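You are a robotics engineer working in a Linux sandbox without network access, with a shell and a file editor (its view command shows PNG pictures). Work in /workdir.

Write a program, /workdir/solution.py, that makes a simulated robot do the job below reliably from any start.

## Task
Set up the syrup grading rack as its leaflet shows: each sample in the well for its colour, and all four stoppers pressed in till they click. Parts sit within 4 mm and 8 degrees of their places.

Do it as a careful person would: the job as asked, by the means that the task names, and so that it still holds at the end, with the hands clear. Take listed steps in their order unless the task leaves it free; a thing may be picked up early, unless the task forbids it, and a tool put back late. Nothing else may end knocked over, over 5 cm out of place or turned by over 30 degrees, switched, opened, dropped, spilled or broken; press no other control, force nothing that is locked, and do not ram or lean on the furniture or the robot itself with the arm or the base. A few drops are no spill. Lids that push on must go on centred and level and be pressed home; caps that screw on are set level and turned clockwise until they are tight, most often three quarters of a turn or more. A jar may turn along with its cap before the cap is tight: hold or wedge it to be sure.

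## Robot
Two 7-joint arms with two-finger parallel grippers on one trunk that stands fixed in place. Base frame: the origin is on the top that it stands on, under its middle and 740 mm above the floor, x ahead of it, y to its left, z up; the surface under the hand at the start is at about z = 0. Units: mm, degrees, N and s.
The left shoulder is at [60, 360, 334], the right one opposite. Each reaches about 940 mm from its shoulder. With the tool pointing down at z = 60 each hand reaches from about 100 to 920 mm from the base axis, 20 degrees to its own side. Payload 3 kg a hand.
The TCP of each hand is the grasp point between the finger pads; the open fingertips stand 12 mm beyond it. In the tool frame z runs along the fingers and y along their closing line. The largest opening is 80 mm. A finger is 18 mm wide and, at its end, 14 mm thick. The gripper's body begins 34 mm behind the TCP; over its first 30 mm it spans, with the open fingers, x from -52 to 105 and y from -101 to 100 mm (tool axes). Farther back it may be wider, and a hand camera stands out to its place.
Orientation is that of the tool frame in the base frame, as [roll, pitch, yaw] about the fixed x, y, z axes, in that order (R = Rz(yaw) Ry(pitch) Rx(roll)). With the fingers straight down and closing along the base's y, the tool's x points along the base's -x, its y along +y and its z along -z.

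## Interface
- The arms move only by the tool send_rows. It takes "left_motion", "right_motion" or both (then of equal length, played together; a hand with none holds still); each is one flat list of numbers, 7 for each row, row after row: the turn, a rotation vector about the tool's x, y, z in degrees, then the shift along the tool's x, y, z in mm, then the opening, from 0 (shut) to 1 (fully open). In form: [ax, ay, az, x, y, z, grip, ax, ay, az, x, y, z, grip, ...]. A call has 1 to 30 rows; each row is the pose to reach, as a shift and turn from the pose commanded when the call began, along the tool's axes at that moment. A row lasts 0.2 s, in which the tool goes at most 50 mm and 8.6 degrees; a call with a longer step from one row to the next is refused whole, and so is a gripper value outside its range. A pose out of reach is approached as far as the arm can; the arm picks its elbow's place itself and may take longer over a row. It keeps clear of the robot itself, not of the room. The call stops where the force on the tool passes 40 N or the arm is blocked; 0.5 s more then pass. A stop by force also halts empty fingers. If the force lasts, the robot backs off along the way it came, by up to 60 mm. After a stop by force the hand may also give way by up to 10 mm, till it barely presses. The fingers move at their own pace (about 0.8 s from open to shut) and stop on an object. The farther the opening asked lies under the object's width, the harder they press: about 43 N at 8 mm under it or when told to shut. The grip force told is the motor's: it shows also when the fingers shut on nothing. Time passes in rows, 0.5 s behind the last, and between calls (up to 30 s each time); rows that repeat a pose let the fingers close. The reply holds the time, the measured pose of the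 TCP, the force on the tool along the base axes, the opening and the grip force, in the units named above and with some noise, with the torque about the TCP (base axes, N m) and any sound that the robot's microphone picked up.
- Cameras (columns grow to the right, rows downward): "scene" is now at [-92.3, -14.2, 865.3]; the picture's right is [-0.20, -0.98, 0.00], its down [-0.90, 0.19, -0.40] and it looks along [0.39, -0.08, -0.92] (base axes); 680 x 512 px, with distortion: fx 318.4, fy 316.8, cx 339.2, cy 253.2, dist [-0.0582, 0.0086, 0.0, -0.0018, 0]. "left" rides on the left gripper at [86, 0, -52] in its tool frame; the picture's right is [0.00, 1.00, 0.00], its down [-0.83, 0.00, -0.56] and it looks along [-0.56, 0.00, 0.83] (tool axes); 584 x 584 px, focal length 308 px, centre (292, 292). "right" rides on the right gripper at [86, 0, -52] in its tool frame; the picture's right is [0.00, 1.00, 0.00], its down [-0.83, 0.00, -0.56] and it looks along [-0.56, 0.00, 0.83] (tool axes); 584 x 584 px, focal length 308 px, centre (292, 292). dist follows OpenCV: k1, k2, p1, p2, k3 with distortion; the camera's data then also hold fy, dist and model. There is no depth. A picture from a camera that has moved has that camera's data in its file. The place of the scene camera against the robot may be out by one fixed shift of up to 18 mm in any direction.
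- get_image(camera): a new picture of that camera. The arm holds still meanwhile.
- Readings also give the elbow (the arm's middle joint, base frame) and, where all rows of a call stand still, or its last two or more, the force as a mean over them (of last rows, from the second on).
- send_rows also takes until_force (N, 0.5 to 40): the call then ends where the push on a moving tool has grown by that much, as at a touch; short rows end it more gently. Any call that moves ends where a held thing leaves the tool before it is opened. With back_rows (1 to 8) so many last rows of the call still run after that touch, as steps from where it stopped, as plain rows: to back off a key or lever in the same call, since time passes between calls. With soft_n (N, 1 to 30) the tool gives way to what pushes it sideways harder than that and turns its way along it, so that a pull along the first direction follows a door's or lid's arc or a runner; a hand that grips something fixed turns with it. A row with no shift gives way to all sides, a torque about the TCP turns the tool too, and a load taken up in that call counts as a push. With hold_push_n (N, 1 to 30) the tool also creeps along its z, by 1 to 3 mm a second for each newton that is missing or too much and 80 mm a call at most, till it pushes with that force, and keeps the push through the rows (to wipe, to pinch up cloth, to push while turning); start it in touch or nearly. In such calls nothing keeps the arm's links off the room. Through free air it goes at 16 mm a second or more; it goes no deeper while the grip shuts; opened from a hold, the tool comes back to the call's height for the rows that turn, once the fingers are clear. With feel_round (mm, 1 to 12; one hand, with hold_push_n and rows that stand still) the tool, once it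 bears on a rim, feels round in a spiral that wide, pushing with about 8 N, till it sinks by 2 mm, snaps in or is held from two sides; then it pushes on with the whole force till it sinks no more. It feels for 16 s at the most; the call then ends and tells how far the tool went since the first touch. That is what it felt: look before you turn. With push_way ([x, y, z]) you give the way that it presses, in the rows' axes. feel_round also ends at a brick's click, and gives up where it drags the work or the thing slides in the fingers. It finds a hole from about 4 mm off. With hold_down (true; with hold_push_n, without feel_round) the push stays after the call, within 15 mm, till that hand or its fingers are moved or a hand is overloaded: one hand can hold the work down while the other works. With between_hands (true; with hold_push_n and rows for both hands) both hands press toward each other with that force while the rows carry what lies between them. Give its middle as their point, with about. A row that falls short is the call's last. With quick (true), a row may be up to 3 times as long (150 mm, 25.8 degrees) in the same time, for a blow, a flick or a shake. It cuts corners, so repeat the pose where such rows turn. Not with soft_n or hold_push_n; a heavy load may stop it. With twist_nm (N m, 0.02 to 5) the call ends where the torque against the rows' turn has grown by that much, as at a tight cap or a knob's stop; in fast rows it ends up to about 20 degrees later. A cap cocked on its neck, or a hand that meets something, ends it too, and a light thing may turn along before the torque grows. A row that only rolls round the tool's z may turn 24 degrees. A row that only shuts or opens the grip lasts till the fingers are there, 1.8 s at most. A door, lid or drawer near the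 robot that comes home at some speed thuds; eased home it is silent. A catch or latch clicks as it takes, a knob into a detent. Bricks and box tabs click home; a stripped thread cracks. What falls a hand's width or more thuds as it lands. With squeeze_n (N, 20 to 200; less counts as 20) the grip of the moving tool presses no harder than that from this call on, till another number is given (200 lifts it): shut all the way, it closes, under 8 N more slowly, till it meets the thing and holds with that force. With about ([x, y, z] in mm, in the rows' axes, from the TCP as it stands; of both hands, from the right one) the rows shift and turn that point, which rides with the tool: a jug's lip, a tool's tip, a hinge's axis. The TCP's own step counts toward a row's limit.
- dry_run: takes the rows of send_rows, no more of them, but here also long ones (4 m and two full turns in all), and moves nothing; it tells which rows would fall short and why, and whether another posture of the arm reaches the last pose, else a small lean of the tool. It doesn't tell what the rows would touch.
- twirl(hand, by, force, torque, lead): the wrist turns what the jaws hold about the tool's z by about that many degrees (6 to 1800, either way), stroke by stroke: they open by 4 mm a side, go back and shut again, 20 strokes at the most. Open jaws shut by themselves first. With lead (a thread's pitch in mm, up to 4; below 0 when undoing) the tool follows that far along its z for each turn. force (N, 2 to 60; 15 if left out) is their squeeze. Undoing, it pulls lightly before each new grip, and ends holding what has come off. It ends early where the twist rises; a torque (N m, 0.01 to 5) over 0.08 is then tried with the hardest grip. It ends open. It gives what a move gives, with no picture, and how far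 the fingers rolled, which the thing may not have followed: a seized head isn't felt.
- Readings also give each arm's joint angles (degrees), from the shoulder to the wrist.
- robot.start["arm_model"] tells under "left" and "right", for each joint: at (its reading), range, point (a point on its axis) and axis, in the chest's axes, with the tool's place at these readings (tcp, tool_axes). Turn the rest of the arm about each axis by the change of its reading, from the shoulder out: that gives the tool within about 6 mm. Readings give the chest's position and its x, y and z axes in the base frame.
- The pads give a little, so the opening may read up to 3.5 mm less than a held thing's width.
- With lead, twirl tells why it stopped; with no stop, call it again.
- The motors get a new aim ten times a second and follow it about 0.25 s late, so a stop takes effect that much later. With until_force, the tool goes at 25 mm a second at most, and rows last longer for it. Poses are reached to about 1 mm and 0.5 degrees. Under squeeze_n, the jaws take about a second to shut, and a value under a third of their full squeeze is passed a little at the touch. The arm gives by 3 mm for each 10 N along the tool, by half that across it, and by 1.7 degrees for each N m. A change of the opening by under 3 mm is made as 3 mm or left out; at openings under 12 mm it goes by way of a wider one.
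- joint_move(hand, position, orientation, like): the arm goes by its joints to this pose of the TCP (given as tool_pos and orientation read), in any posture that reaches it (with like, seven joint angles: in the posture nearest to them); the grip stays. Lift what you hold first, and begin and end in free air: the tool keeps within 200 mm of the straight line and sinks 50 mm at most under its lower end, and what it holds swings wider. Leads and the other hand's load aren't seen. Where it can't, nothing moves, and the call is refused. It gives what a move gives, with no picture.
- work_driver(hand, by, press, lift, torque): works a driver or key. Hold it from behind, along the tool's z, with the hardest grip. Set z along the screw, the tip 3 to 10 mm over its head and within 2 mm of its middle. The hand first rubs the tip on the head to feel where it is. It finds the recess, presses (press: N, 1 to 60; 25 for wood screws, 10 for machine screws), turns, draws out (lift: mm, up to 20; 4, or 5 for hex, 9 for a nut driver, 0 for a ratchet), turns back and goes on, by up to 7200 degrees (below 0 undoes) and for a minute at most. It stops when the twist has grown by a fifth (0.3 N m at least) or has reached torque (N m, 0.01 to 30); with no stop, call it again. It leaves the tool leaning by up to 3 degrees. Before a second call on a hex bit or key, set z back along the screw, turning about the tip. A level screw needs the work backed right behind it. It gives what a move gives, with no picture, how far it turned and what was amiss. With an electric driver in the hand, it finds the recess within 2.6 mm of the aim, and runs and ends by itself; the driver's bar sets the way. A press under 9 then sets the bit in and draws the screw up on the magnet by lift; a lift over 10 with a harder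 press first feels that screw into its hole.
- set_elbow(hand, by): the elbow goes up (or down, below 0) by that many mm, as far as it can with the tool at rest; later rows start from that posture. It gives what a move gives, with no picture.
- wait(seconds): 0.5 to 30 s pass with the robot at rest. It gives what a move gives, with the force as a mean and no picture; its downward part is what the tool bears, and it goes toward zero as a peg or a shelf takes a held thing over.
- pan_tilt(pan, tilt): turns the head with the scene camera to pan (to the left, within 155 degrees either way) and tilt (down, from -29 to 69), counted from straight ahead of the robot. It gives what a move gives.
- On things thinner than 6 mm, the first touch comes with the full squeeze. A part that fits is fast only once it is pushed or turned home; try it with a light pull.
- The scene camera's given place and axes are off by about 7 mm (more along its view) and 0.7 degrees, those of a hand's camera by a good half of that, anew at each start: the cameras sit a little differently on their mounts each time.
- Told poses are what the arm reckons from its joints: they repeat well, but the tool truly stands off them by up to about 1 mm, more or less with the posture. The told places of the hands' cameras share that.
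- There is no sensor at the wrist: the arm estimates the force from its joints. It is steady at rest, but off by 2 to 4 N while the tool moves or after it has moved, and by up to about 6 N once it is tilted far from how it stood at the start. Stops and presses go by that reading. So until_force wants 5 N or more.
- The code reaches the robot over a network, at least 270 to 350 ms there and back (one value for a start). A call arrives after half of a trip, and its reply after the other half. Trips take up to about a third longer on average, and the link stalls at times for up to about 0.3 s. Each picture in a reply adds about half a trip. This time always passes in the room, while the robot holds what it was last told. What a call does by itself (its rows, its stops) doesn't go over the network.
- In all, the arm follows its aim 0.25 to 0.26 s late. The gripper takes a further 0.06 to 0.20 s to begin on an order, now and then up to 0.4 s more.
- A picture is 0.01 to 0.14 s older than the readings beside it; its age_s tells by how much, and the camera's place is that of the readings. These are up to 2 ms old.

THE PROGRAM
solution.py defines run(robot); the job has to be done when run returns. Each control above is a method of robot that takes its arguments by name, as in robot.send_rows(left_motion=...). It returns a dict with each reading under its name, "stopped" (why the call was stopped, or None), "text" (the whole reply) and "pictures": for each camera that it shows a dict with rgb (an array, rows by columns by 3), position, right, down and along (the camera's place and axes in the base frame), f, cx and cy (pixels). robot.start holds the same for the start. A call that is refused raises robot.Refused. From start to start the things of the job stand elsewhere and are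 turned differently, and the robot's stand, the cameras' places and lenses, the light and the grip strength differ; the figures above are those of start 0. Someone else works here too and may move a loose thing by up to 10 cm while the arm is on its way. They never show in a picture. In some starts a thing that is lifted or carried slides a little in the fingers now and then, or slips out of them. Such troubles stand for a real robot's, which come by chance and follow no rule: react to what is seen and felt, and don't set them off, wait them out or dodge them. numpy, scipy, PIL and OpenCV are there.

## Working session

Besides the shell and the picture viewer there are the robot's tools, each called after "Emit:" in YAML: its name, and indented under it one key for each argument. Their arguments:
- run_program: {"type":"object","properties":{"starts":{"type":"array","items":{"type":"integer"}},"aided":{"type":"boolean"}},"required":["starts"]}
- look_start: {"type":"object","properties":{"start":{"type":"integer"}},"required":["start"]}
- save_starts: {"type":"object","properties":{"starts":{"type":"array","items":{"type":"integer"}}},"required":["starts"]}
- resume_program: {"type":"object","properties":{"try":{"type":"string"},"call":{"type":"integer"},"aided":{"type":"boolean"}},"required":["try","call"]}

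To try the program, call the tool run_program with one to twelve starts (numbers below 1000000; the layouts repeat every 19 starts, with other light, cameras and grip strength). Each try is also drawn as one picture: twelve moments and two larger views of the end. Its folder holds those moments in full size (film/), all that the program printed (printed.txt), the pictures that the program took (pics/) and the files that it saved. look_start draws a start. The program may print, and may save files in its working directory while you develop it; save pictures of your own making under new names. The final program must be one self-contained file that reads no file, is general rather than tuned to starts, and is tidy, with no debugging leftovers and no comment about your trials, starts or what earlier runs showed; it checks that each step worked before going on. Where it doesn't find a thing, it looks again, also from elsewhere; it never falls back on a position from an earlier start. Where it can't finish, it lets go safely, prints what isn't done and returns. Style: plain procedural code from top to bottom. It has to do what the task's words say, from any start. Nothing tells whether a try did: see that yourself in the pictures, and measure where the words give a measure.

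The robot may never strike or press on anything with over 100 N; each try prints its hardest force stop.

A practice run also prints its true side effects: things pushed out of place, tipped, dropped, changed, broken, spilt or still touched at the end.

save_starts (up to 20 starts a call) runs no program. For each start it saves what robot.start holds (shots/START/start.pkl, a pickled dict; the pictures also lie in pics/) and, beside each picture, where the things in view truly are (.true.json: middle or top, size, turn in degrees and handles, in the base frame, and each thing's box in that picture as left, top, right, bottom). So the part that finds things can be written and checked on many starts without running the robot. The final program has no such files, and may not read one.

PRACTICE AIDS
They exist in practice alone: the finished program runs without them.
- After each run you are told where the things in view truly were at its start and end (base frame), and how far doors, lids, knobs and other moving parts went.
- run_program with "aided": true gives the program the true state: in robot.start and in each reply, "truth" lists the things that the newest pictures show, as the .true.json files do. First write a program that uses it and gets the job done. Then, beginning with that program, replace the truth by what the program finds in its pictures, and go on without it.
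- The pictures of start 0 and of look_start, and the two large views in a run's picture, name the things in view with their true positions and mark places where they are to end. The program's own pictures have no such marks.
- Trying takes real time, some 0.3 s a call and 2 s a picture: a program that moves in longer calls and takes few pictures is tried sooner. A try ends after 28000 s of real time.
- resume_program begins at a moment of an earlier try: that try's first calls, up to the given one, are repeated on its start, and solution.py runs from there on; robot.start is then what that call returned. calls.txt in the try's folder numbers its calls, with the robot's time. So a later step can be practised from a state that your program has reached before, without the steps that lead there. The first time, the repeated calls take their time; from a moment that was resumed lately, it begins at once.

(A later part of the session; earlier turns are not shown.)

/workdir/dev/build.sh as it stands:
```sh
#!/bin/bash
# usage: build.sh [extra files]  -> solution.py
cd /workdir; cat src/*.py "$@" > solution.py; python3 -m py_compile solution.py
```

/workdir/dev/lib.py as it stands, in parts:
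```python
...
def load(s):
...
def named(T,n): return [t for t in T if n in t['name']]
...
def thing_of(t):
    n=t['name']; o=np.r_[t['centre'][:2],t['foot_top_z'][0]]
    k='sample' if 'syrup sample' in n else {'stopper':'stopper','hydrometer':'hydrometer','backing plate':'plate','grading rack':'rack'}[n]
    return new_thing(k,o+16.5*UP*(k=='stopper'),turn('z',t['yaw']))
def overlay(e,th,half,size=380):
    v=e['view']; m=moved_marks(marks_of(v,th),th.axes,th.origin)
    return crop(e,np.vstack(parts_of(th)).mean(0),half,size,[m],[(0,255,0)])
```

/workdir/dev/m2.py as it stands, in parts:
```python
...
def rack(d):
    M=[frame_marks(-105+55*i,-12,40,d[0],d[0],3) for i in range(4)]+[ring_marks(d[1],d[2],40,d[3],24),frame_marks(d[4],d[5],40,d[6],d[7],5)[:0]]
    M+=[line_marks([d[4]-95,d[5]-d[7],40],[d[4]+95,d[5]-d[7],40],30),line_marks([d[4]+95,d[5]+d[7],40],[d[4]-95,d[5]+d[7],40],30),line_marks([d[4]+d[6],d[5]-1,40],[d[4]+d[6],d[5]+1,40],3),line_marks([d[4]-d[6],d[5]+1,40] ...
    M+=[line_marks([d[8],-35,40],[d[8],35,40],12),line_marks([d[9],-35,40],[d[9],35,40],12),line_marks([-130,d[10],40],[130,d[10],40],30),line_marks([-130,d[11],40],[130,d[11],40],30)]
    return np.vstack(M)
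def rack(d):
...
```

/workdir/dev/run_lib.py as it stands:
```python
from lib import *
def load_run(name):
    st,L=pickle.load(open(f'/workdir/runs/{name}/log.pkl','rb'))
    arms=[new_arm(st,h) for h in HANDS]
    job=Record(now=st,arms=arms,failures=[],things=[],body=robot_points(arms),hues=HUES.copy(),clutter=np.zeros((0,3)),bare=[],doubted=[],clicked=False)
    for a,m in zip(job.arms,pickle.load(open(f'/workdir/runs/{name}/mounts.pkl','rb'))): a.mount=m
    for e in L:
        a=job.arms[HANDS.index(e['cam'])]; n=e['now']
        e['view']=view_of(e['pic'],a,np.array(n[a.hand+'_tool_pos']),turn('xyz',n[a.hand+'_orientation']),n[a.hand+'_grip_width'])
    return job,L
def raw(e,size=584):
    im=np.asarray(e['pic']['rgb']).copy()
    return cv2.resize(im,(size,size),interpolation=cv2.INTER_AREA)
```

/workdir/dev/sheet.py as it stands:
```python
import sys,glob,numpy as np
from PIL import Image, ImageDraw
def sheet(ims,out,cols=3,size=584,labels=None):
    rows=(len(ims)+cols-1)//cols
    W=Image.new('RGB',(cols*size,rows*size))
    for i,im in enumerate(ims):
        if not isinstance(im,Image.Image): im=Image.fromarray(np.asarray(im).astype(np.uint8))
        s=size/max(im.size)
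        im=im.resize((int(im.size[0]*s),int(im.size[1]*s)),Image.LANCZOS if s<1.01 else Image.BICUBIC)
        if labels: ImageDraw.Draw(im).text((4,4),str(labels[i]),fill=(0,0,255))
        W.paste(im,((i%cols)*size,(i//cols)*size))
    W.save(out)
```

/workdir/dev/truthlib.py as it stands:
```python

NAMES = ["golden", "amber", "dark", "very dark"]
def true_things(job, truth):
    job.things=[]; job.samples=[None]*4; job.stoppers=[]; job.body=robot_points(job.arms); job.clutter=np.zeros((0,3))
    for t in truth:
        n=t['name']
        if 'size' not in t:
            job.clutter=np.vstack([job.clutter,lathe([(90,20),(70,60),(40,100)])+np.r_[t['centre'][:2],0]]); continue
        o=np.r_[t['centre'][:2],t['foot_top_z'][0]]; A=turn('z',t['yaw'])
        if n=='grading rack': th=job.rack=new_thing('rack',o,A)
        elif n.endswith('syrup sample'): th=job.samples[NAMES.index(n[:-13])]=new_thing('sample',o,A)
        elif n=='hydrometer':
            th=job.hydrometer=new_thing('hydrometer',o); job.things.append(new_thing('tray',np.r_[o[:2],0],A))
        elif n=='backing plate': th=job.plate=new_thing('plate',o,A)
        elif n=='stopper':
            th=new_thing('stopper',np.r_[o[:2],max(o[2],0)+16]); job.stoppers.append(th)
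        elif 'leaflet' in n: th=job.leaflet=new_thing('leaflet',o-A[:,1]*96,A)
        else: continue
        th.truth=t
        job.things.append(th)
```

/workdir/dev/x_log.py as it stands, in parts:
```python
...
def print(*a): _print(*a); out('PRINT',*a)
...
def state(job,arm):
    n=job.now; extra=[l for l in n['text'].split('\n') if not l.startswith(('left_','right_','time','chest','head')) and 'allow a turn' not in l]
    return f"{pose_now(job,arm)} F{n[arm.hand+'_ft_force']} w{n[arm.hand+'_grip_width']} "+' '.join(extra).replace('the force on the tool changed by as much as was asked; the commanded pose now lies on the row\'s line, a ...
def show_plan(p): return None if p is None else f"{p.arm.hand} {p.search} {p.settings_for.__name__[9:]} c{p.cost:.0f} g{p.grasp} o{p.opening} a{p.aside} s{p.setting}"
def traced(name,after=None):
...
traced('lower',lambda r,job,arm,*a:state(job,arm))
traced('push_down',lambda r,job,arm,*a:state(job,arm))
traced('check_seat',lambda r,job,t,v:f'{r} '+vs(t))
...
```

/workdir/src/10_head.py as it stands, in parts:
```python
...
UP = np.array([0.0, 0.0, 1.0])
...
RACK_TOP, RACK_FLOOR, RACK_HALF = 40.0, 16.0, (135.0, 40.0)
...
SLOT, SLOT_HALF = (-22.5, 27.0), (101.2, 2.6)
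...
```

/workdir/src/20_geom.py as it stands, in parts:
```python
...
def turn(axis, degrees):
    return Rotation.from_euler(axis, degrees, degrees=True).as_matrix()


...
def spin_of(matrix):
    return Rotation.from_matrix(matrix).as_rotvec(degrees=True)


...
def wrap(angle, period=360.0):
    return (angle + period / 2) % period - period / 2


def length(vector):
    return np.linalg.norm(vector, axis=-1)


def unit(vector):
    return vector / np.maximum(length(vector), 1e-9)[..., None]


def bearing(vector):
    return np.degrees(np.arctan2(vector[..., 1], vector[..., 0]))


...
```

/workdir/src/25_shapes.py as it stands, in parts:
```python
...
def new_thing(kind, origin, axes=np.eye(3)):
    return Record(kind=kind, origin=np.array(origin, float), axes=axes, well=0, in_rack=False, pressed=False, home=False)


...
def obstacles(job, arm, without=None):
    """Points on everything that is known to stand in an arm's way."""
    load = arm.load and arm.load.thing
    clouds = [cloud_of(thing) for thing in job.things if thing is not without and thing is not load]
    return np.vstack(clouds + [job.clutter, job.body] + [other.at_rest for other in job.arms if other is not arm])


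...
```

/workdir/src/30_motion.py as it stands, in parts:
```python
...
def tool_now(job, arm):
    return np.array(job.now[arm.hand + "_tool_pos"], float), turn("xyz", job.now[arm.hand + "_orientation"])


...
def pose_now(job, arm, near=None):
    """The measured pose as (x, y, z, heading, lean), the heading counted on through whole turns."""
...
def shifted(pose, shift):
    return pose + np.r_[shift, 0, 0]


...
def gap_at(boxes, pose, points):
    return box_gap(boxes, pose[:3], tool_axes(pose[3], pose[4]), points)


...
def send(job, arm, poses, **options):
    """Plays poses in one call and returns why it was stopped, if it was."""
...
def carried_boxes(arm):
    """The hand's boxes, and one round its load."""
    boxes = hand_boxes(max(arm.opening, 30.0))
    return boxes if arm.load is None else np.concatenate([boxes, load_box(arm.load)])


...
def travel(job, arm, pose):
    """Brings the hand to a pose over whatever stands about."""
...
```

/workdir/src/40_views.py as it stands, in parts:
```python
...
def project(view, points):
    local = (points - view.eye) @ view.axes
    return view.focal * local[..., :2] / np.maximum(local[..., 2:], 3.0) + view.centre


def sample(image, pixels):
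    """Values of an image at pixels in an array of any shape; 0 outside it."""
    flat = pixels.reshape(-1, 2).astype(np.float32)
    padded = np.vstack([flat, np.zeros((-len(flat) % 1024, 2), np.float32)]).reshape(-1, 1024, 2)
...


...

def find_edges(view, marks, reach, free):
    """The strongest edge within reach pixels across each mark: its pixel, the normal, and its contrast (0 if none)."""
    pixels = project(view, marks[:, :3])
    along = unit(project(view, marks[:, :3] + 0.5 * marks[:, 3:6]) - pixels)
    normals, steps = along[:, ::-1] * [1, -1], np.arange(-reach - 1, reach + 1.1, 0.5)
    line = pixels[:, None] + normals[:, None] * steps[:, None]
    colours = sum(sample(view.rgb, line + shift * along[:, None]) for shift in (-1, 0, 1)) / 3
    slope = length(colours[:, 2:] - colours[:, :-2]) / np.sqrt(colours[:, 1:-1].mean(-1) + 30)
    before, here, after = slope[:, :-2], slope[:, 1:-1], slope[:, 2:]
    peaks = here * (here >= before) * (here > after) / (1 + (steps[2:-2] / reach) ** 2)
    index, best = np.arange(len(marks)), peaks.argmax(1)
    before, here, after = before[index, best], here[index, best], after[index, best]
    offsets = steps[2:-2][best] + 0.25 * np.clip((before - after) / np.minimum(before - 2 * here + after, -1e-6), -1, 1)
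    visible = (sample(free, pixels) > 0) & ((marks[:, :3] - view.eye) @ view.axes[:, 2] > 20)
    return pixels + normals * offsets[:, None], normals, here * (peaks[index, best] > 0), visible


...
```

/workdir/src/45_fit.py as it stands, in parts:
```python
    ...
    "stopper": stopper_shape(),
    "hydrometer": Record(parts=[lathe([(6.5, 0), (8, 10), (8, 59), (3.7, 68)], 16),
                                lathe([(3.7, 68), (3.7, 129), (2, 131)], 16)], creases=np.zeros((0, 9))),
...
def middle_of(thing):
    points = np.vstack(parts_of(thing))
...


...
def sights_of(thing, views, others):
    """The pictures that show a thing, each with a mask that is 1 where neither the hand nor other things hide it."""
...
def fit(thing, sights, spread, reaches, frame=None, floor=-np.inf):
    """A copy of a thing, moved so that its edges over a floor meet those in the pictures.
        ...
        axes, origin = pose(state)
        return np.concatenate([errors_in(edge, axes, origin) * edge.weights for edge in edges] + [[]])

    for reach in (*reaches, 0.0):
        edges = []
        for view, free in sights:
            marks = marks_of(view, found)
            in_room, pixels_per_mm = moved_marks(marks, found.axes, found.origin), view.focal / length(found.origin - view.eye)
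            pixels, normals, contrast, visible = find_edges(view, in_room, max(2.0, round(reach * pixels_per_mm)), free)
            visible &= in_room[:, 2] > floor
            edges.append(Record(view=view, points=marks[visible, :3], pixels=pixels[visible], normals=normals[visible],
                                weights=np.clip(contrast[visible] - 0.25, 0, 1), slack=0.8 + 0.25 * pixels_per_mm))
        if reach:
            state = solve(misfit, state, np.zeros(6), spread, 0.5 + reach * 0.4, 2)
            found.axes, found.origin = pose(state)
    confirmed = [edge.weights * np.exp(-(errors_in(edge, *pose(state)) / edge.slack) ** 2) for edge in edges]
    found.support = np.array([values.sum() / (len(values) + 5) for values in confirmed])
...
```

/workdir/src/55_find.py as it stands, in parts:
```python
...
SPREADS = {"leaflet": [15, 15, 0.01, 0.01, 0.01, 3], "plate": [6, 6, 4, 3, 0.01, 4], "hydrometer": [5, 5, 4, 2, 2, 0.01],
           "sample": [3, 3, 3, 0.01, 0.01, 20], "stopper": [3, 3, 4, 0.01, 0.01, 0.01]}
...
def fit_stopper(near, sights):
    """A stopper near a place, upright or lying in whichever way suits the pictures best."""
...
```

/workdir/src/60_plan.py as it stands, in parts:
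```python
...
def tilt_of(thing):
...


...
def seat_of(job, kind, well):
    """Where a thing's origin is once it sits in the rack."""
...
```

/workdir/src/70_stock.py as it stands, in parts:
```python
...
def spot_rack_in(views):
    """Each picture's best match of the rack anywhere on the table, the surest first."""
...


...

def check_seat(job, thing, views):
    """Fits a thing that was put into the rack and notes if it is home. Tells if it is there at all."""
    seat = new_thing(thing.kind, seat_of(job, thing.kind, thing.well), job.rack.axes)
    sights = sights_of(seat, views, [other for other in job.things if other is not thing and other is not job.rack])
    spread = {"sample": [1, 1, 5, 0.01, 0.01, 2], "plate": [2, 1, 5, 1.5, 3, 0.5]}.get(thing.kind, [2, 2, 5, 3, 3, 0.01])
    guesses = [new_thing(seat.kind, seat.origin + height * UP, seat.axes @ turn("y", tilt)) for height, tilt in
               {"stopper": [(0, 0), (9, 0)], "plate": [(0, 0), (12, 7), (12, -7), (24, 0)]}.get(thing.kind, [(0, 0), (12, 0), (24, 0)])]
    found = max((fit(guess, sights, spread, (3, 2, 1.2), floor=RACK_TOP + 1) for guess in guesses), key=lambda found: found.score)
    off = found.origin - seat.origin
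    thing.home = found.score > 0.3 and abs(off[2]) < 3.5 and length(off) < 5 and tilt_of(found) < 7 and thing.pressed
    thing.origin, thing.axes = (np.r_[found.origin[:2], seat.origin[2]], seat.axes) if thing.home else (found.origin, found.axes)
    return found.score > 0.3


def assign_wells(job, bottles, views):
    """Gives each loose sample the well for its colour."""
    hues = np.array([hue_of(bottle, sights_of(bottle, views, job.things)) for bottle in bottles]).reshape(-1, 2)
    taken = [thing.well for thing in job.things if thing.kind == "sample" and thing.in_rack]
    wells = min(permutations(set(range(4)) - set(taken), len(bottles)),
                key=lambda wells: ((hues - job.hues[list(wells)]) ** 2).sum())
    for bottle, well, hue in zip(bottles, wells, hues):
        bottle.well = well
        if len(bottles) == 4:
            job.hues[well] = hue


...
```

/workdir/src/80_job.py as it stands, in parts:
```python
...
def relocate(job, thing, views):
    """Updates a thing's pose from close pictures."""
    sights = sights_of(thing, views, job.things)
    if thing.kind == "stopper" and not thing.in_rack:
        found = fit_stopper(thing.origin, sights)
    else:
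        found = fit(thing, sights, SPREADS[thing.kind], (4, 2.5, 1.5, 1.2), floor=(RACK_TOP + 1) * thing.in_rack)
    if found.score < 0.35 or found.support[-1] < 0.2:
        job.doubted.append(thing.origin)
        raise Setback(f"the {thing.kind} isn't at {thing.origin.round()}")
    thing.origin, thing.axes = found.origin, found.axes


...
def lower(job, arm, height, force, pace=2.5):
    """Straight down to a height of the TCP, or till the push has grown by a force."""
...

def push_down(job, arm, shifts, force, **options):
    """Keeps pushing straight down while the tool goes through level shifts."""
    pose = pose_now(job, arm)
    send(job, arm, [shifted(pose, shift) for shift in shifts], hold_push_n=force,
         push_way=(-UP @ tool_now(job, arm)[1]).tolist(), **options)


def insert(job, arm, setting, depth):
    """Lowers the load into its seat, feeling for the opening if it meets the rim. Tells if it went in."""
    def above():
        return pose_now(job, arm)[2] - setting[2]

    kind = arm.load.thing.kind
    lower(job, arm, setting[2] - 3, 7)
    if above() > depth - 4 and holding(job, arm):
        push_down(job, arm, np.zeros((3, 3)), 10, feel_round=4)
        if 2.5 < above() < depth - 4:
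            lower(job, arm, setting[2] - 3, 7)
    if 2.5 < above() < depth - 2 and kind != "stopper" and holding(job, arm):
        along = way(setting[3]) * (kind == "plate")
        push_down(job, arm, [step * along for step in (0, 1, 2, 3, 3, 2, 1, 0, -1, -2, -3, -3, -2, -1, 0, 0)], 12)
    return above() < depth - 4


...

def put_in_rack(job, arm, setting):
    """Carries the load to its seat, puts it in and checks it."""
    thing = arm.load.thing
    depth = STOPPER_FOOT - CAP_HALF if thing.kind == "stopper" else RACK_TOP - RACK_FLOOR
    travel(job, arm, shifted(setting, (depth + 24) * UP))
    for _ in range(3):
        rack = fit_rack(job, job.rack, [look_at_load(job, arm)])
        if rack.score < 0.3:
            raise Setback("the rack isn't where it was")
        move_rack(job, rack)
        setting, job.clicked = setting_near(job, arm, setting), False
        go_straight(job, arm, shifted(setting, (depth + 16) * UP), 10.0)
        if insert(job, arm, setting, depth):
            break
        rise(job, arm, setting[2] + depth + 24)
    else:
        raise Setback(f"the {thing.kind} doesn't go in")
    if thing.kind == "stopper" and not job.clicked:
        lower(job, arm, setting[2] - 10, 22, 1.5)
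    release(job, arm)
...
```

View /tmp/s.png

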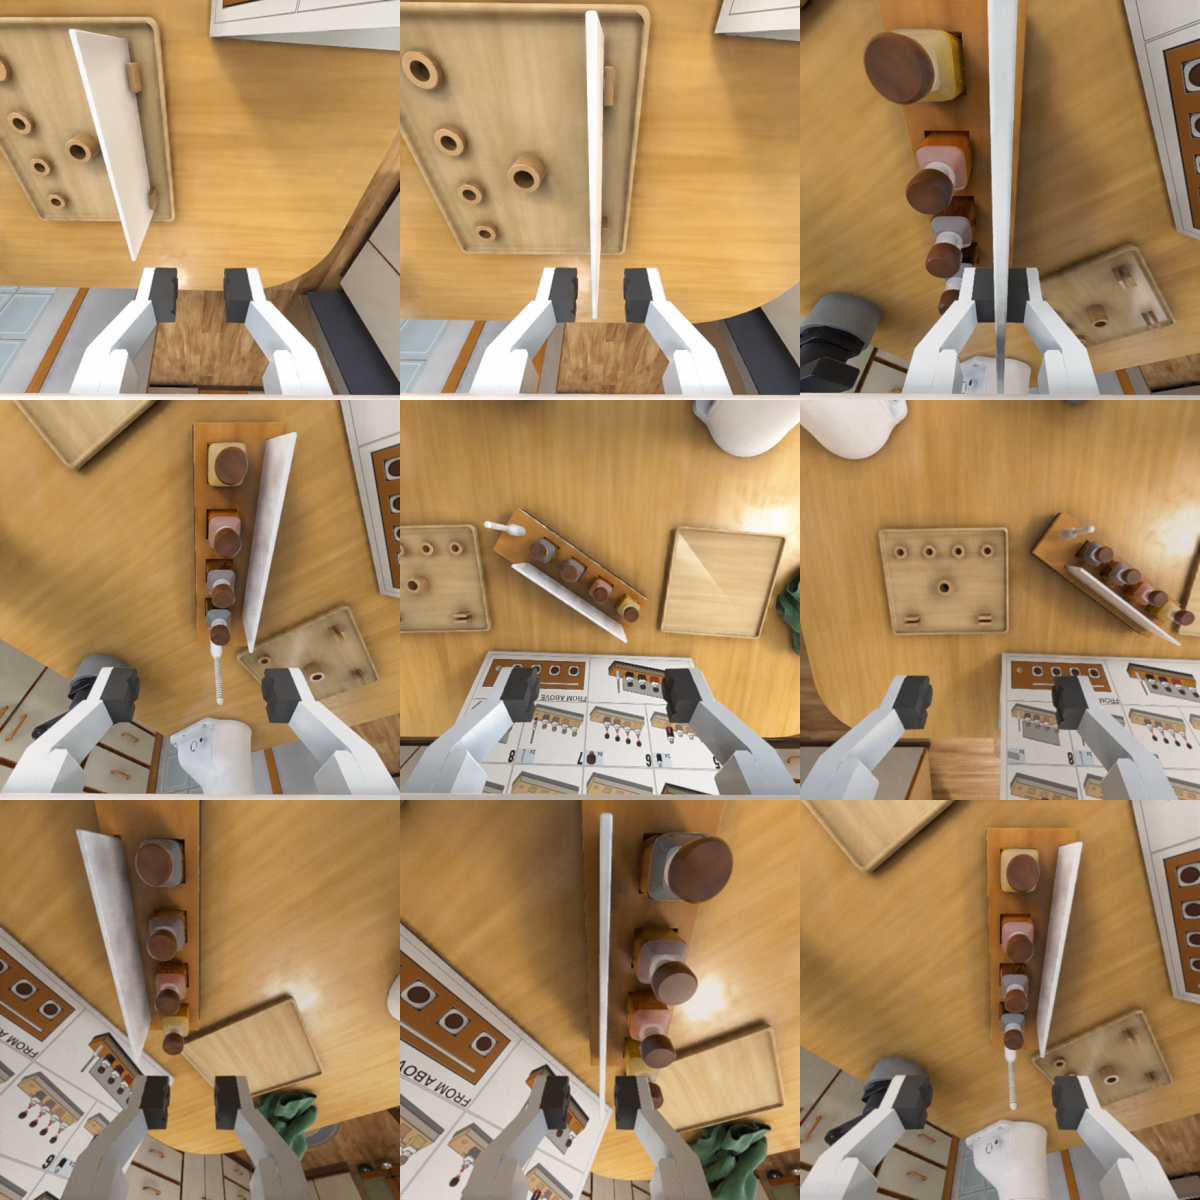

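```bash
cd /workdir && python3 - <<'EOF'
import re
p='src/40_views.py'; s=open(p).read()
old=s[s.index('def find_edges'):s.index('    before, here, after = slope[:, :-2]')]
new='''def find_edges(view, marks, reach, free, pale=False):
    """The strongest edge within reach pixels across each mark: its pixel, the normal, its contrast, and if it's in sight.

    For a pale thing's outline, only edges count that are paler on the inside.
    """
    pixels = project(view, marks[:, :3])
    along = unit(project(view, marks[:, :3] + 0.5 * marks[:, 3:6]) - pixels)
    normals, steps = along[:, ::-1] * [1, -1], np.arange(-reach - 1, reach + 1.1, 0.5)
    line = pixels[:, None] + normals[:, None] * steps[:, None]
    colours = sum(sample(view.rgb, line + shift * along[:, None]) for shift in (-1, 0, 1)) / 3
    change, brightness = colours[:, :-2] - colours[:, 2:], np.sqrt(colours[:, 1:-1].mean(-1) + 30)
    slope = (np.maximum(change @ [-0.7, 0.0, 1.7], 0) if pale else length(change)) / brightness
'''
s=s.replace(old,new); open(p,'w').write(s)
p='src/45_fit.py'; s=open(p).read()
s=s.replace("find_edges(view, in_room, max(2.0, round(reach * pixels_per_mm)), free)","find_edges(view, in_room, max(2.0, round(reach * pixels_per_mm)), free, PALE and thing.kind == 'plate')")
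s+="\nPALE=True\n"
open(p,'w').write(s)
EOF
cat > dev/t_plate.py <<'EOF'
from run_lib import *
import lib
def groups(L):
    G=[]
    for i,e in enumerate(L):
        if G and G[-1][0]==e['tag'] and e['tag']!=('put_in_rack',) and len(G[-1][1])<8: G[-1][1].append(i)
        else: G.append((e['tag'],[i]))
    return G
def truth_things(L,upto):
    T={}
    for e in L[:upto+1]:
        for t in e['truth']:
            k=t['name'] if t['name']!='stopper' else ('stopper',)+tuple(np.round(np.array(t['centre'][:2])/20))
            T[k]=t
    return list(T.values())
def plate_guesses(seat):
    out=[]
    for roll in (-3,0,3): out.append(('H',new_thing('plate',seat.origin,seat.axes@turn('x',roll)),[1,0.5,0.5,1.5,0.3,0.3]))
    for sign,shift,roll in product((-1,1),(4,14,26),(-2.5,2.5)):
        out.append((f'{sign*shift}',new_thing('plate',seat.origin+12*UP+sign*shift*seat.axes[:,0],seat.axes@turn('y',-7*sign)@turn('x',roll)),[5,0.5,1,2,0.7,0.3]))
    return out
for name in sys.argv[1:]:
    job,L=load_run(name)
    for tag,idx in groups(L):
        T=truth_things(L,idx[-1]); P=[t for i in idx for t in L[i]['truth'] if t['name']=='backing plate']
        if not P or tag=='calib': continue
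        P=P[-1]; rack=thing_of(named(T,'grading rack')[0])
        job.rack=rack
        if length(np.subtract(P['centre'][:2],rack.origin[:2]))>80 or P['centre'][2]>90: continue
        others=[thing_of(t) for t in T if ('syrup sample' in t['name'] or t['name'] in('stopper','hydrometer')) and t['centre'][2]>50]
        seat=new_thing('plate',rack.axes@np.r_[SLOT,RACK_FLOOR]+rack.origin,rack.axes)
        views=[L[i]['view'] for i in idx]; sights=sights_of(seat,views,others)
        tr=rack.axes.T@(np.array(P['centre'])-seat.origin-45*UP)
        line=f"{name[-2:]} {str(tag)[:9]:9} {idx[0]:3} true{tr} t{P['tilt']}"
        for pale in (False,True):
            fit.__globals__['PALE']=pale
            F=[(n,fit(g,sights,sp,(5,3,2,1.2),floor=RACK_TOP+1)) for n,g,sp in plate_guesses(seat)]
            h=max((f for n,f in F if n=='H'),key=lambda f:f.score); c=max((f for n,f in F if n!='H'),key=lambda f:f.score); b=max(h,c,key=lambda f:f.score)
            line+=f" | H{h.score:.2f} C{c.score:.2f} err{rack.axes.T@(middle_of(b)-P['centre'])}"
        print(line)
EOF
cd dev && OMP_NUM_THREADS=1 python3 t_plate.py 016_start21 016_start22
```

```text
21 ('put_in_  61 true[ 0.  -1.5  0. ] t4 | H0.75 C0.25 err[-0.5 -0.4 -0.1] | H0.74 C0.45 err[-0.5 -0.4 -0.1]
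21 survey     62 true[ 0.  -1.5  0. ] t4 | H0.87 C0.49 err[-0.6 -0.8  0.6] | H0.87 C0.53 err[-0.6 -0.8  0.7]
21 ('close_l  70 true[ 0.  -1.5  0. ] t4 | H0.80 C0.50 err[-0.7 -0.2  0.1] | H0.79 C0.49 err[-0.6 -0.2  0.3]
21 ('look_at  72 true[ 0.  -1.5  0. ] t4 | H0.77 C0.79 err[20.7 -0.4 11.6] | H0.77 C0.78 err[20.6 -0.4 11.6]
21 survey     73 true[ 0.  -1.5  0. ] t4 | H0.84 C0.50 err[-0.6 -0.8  0.6] | H0.84 C0.54 err[-0.6 -0.8  0.6]
21 ('close_l  81 true[ 0.  -1.5  0. ] t4 | H0.80 C0.48 err[-0.3 -0.  -0.3] | H0.78 C0.46 err[-0.3 -0.1 -0.2]
21 ('put_in_  84 true[ 0.1 -0.   0. ] t0 | H0.78 C0.60 err[-0.   0.5 -0.1] | H0.78 C0.59 err[ 0.   0.5 -0.1]
21 survey     85 true[ 0.1 -0.   0. ] t0 | H0.84 C0.43 err[ 0.1 -0.   0.7] | H0.84 C0.60 err[ 0.1 -0.1  0.8]
22 ('put_in_  53 true[-0.3 -1.4  0. ] t2 | H0.85 C0.69 err[-0.3  0.5  0. ] | H0.85 C0.69 err[-0.3  0.5  0.1]
22 survey     54 true[-0.3 -1.4  0. ] t2 | H0.88 C0.72 err[-0.5  0.6  0.9] | H0.88 C0.80 err[-0.5  0.5  1.1]
22 ('close_l  62 true[-0.3 -1.4  0. ] t2 | H0.82 C0.55 err[0.1 0.5 0.1] | H0.78 C0.51 err[0.1 0.5 0.3]
22 survey     65 true[-0.6  0.8  0. ] t0 | H0.85 C0.39 err[-1.1 -0.   0.8] | H0.85 C0.71 err[-1.  0.  1.]
22 ('close_l  73 true[-0.6  0.8  0. ] t0 | H0.80 C0.62 err[-0.3  0.2  0.6] | H0.77 C0.60 err[-0.2  0.2  0.8]
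22 survey     75 true[-0.6  0.8  0. ] t0 | H0.84 C0.41 err[-0.8  0.   0.9] | H0.83 C0.70 err[-0.8  0.1  1.1]
22 ('close_l  83 true[-0.6  0.8  0. ] t0 | H0.85 C0.49 err[-0.8  0.4  0. ] | H0.85 C0.46 err[-0.9  0.4  0.1]
22 ('put_in_  86 true[ 0.3 -2.3  0. ] t4 | H0.82 C0.50 err[-0.4  0.3 -0. ] | H0.83 C0.67 err[-0.5  0.2  0. ]
22 survey     87 true[ 0.3 -2.3  0. ] t4 | H0.89 C0.64 err[-0.8  0.2  0.7] | H0.88 C0.67 err[-0.8  0.2  0.9]
22 survey     95 true[ 0.3 -2.3  0. ] t4 | H0.90 C0.65 err[-0.7  0.1  0.6] | H0.89 C0.69 err[-0.7  0.1  0.8]
22 ('close_l 103 true[ 0.3 -2.3  0. ] t4 | H0.85 C0.49 err[-0.6  0.5  0.1] | H0.84 C0.46 err[-0.7  0.5  0.1]
22 survey    105 true[-0.  -0.1  0. ] t0 | H0.88 C0.47 err[-0.3  0.5  0.7] | H0.87 C0.71 err[-0.3  0.5  1. ]
22 ('close_l 113 true[-0.  -0.1  0. ] t0 | H0.87 C0.45 err[-0.4  0.9  0.2] | H0.86 C0.46 err[-0.4  0.9  0.3]
22 ('put_in_ 116 true[ 9.4  0.4 12. ] t7 | H0.60 C0.84 err[-0.8  0.7 -0.2] | H0.57 C0.85 err[-0.9  0.7  0.2]
22 survey    117 true[ 9.4  0.4 12. ] t7 | H0.36 C0.89 err[-0.9  0.3  1.3] | H0.30 C0.89 err[-0.9  0.4  1.6]
22 ('close_l 125 true[ 9.4  0.4 12. ] t7 | H0.51 C0.54 err[-1.   1.1  1.7] | H0.44 C0.54 err[-1.6  1.2  1.8]
22 ('put_in_ 128 true[13.6 -0.3 13. ] t8 | H0.55 C0.83 err[-0.5  0.3 -0.2] | H0.54 C0.86 err[-0.3  0.4 -0.2]
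22 survey    129 true[13.6 -0.3 13. ] t8 | H0.37 C0.87 err[-0.7  0.1  0.4] | H0.32 C0.89 err[-0.5  0.2  0.8]
22 survey    137 true[13.6 -0.3 13. ] t8 | H0.38 C0.89 err[-0.7  0.1  0.6] | H0.32 C0.87 err[-0.7  0.1  0.9]
```

```bash
cd /workdir && python3 - <<'EOF'
p='src/40_views.py'; s=open(p).read()
old=s[s.index('def find_edges'):s.index('    before, here, after = slope[:, :-2]')]
new='''def find_edges(view, marks, reach, free):
    """The strongest edge within reach pixels across each mark: its pixel, normal and contrast, and if it's in sight."""
    pixels = project(view, marks[:, :3])
    along = unit(project(view, marks[:, :3] + 0.5 * marks[:, 3:6]) - pixels)
    normals, steps = along[:, ::-1] * [1, -1], np.arange(-reach - 1, reach + 1.1, 0.5)
    line = pixels[:, None] + normals[:, None] * steps[:, None]
    colours = sum(sample(view.rgb, line + shift * along[:, None]) for shift in (-1, 0, 1)) / 3
    slope = length(colours[:, 2:] - colours[:, :-2]) / np.sqrt(colours[:, 1:-1].mean(-1) + 30)
'''
s=s.replace(old,new); open(p,'w').write(s)
p='src/45_fit.py'; s=open(p).read()
s=s.replace(", PALE and thing.kind == 'plate')",")").replace("\nPALE=True\n","")
open(p,'w').write(s)
EOF
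cat > /tmp/a.py <<'EOF'
import sys; sys.path.insert(0,'/workdir/dev')
from run_lib import *
job,L=load_run('016_start22')
rack=thing_of(named(L[125]['truth'],'grading rack')[0])
seat=new_thing('plate',rack.axes@np.r_[SLOT,RACK_FLOOR]+rack.origin,rack.axes)
print(named(L[125]['truth'],'plate'))
views=[L[i]['view'] for i in (125,126)]
sights=sights_of(seat,views,[])
best=None
for shift,roll in product((4,10,14,20,26),(-4,-2.5,0,2.5,4)):
    g=new_thing('plate',seat.origin+12*UP+shift*seat.axes[:,0],seat.axes@turn('y',-7)@turn('x',roll))
    f=fit(g,sights,[5,0.5,1,2,0.7,0.3],(5,3,2,1.2),floor=41); print(shift,roll,round(f.score,2),f.support,rack.axes.T@(middle_of(f)-seat.origin),spin_of(rack.axes.T@f.axes))
    if best is None or f.score>best.score: best=f
cv2.imwrite('/tmp/s.png',np.hstack([overlay(L[i],best,130,600) for i in (125,126)])[...,::-1])
EOF
python3 /tmp/a.py | tail -n 26 | awk 'NR<12'
```

```text
[{'name': 'backing plate', 'centre': [357.0, 69.0, 73.0], 'size': [200.0, 4.0, 90.0], 'yaw': -125.0, 'tilt': 7, 'foot_top_z': [16.0, 131.0]}]
4 -4 0.48 [0.7 0.3] [ 6.1  3.6 60.5] [-4.5 -6.5 -0.8]
4 -2.5 0.54 [0.8 0.4] [ 8.4  1.6 58.7] [-0.8 -7.1 -0.4]
4 0 0.77 [0.7 0.8] [ 0.1  1.5 56.3] [-0.1 -7.7 -0. ]
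4 2.5 0.14 [0.2 0.1] [-0.1 -2.8 55. ] [ 3.8 -7.1  0.5]
4 4 0.18 [0.2 0.2] [ 0.1 -3.3 57.4] [ 4.2 -6.2  0.8]
10 -4 0.5 [0.7 0.3] [ 5.8  3.7 60.5] [-4.4 -6.6 -0.8]
10 -2.5 0.53 [0.7 0.4] [10.2  1.4 58.9] [-1.  -7.  -0.4]
10 0 0.82 [0.8 0.8] [ 8.2  1.5 57.4] [-0.1 -7.7 -0. ]
10 2.5 0.13 [0.2 0.1] [ 2.4 -2.6 55.3] [ 3.8 -7.6  0.6]
10 4 0.18 [0.1 0.2] [ 4.4 -3.2 56.9] [ 4.5 -7.   0.9]
```

View /tmp/s.png

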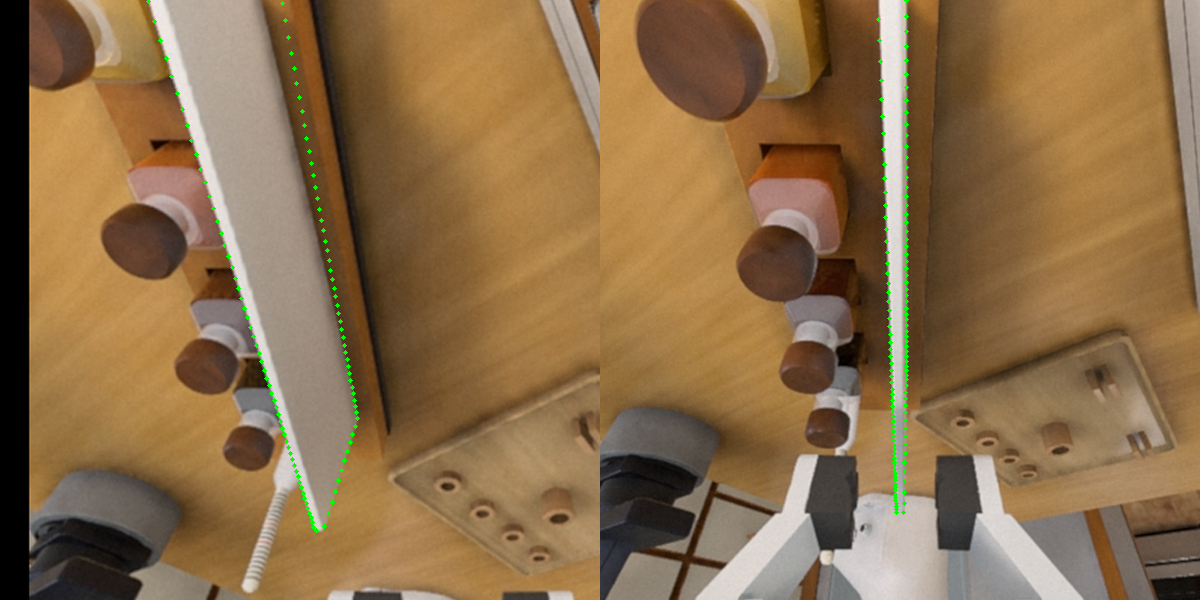

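```bash
cd /workdir && python3 - <<'EOF'
p='src/70_stock.py'; s=open(p).read()
old=s[s.index('def check_seat'):s.index('def assign_wells')]
new='''def fit_in_rack(job, thing, views):
    """A thing at its seat: all the way down, unless the pictures clearly show it caught higher up."""
    seat = new_thing(thing.kind, seat_of(job, thing.kind, thing.well), job.rack.axes)
    sights = sights_of(seat, views, [other for other in job.things if other is not thing and other is not job.rack])
    # Each state: shift along the rack, height, tilt along the rack, and lean across it.
    states = [(0, height, 0, 0) for height in ((0, 9) if thing.kind == "stopper" else (0, 12, 24))]
    spreads = {"sample": ([1, 1, 0.01, 0.01, 0.01, 2], [1, 1, 5, 0.01, 0.01, 2]),
               "plate": ([1, 0.5, 0.01, 1.5, 0.3, 0.3], [5, 0.5, 1, 2, 0.7, 0.3])
               }.get(thing.kind, ([1, 1, 0.01, 2, 2, 0.01], [2, 2, 5, 5, 5, 0.01]))
    if thing.kind == "plate":
        states = [(shift, 12 * abs(np.sign(shift)), -7 * np.sign(shift), lean)
                  for shift in (0, 6, -6, 15, -15, 26, -26) for lean in (-3, 0, 3)]
    fits = []
    for shift, height, tilt, lean in states:
        guess = new_thing(seat.kind, seat.origin + seat.axes @ [shift, 0, height], seat.axes @ turn("xy", (lean, tilt)))
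        found = fit(guess, sights, spreads[bool(height)], (4, 2.5, 1.2), floor=RACK_TOP + 1)
        fits.append((found.score - 0.08 * bool(height), found))
    return max(fits, key=lambda entry: entry[0])[1]


def check_seat(job, thing, views):
    """Notes if a thing that was put into the rack is home. Tells if it is there at all."""
    found = fit_in_rack(job, thing, views)
    off = found.origin - seat_of(job, thing.kind, thing.well)
    thing.home = found.score > 0.3 and abs(off[2]) < 3.5 and length(off) < 5 and tilt_of(found) < 7 and thing.pressed
    thing.origin, thing.axes = found.origin - off[2] * thing.home * UP, found.axes
    return found.score > 0.3


'''
s=s.replace(old,new); open(p,'w').write(s)
p='src/80_job.py'; s=open(p).read()
s=s.replace('''    if thing.kind == "stopper" and not thing.in_rack:
        found = fit_stopper(thing.origin, sights)
    else:
        found = fit(thing, sights, SPREADS[thing.kind], (4, 2.5, 1.5, 1.2), floor=(RACK_TOP + 1) * thing.in_rack)
''','''    if thing.in_rack:
        found = fit_in_rack(job, thing, views)
    elif thing.kind == "stopper":
        found = fit_stopper(thing.origin, sights)
    else:
        found = fit(thing, sights, SPREADS[thing.kind], (4, 2.5, 1.5, 1.2))
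''')
old=s[s.index('    if 2.5 < above() < depth - 2 and kind'):s.index('    return above() < depth - 4')]
s=s.replace(old,'').replace('''    kind = arm.load.thing.kind
    lower(job, arm, setting[2] - 3, 7)''','''    lower(job, arm, setting[2] - 3, 7)''')
old=s[s.index('def push_down'):s.index('def insert')]
s=s.replace(old,'''def feel_round(job, arm):
    """Pushes straight down and feels round for an opening."""
    send(job, arm, [pose_now(job, arm)] * 3, hold_push_n=10, feel_round=4, push_way=(-UP @ tool_now(job, arm)[1]).tolist())


''').replace("push_down(job, arm, np.zeros((3, 3)), 10, feel_round=4)","feel_round(job, arm)")
s=s.replace('''    travel(job, arm, shifted(setting, (depth + 24) * UP))
    for _ in range(3):
''','''    for _ in range(3):
        hover = shifted(setting, (depth + 24) * UP)
        beside = shifted(hover, 40 * job.rack.axes[:, 1])
        if thing.kind == "plate" and gap_at(carried_boxes(arm), beside, obstacles(job, arm)) > 14:
            hover = beside
        travel(job, arm, hover)
''')
open(p,'w').write(s)
p='dev/x_log.py'; s=open(p).read()
s=s.replace("traced('push_down'","traced('feel_round'").replace("F{n[arm.hand+'_ft_force']}","F{n[arm.hand+'_ft_force']} M{n[arm.hand+'_moment']}")
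open(p,'w').write(s)
EOF
cat > /tmp/a.py <<'EOF'
import sys; sys.path.insert(0,'/workdir/dev')
from run_lib import *
for name,idx in (('016_start21',range(85,93)),('016_start22',range(54,62)),('016_start22',range(129,137))):
    job,L=load_run(name)
    rack=thing_of(named(L[idx[2]]['truth'],'grading rack')[0])
    for sc,p in spot_rack_in([L[i]['view'] for i in idx]): print(name,round(sc,2),p[:2]-rack.origin[:2],round(wrap(p[3]-bearing(rack.axes[:,0]))),end=' | ')
    print()
EOF
python3 /tmp/a.py | sed 's/016_start//g'; dev/build.sh dev/x_log.py
```

```text
21 0.46 [  7.  -25.5] 1 | 21 0.42 [  3.  -24.2] 1 | 21 0.4 [ 1.  -5.2] 1 | 21 0.38 [39.  42.6] -179 | 21 0.37 [ 35. 487.] -175 | 21 0.29 [159.  -97.7] -139 | 21 0.26 [ -55.  -150.7] -7 | 21 0.2 [   3.  -236.2] 133 | 
22 0.46 [ 3.  -6.1] -3 | 22 0.45 [  9.  -32.8] 1 | 22 0.43 [  5.  -35.9] 1 | 22 0.39 [13.  14.6] -179 | 22 0.34 [ 27.  -21.3] -179 | 22 0.31 [ 23.  455.2] -7 | 22 0.27 [   9.  -110.9] -3 | 22 0.23 [ -77. -158.] -55 | 
22 0.47 [ 3.  -7.4] 1 | 22 0.4 [17.  22.5] -179 | 22 0.39 [  7. -40.] 1 | 22 0.39 [11.  17.4] -179 | 22 0.34 [ 25.  455.7] -7 | 22 0.33 [ 25.  -21.8] -179 | 22 0.27 [169.  -54.2] -147 | 22 0.23 [ -79.  -159.2] -55 | 
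```

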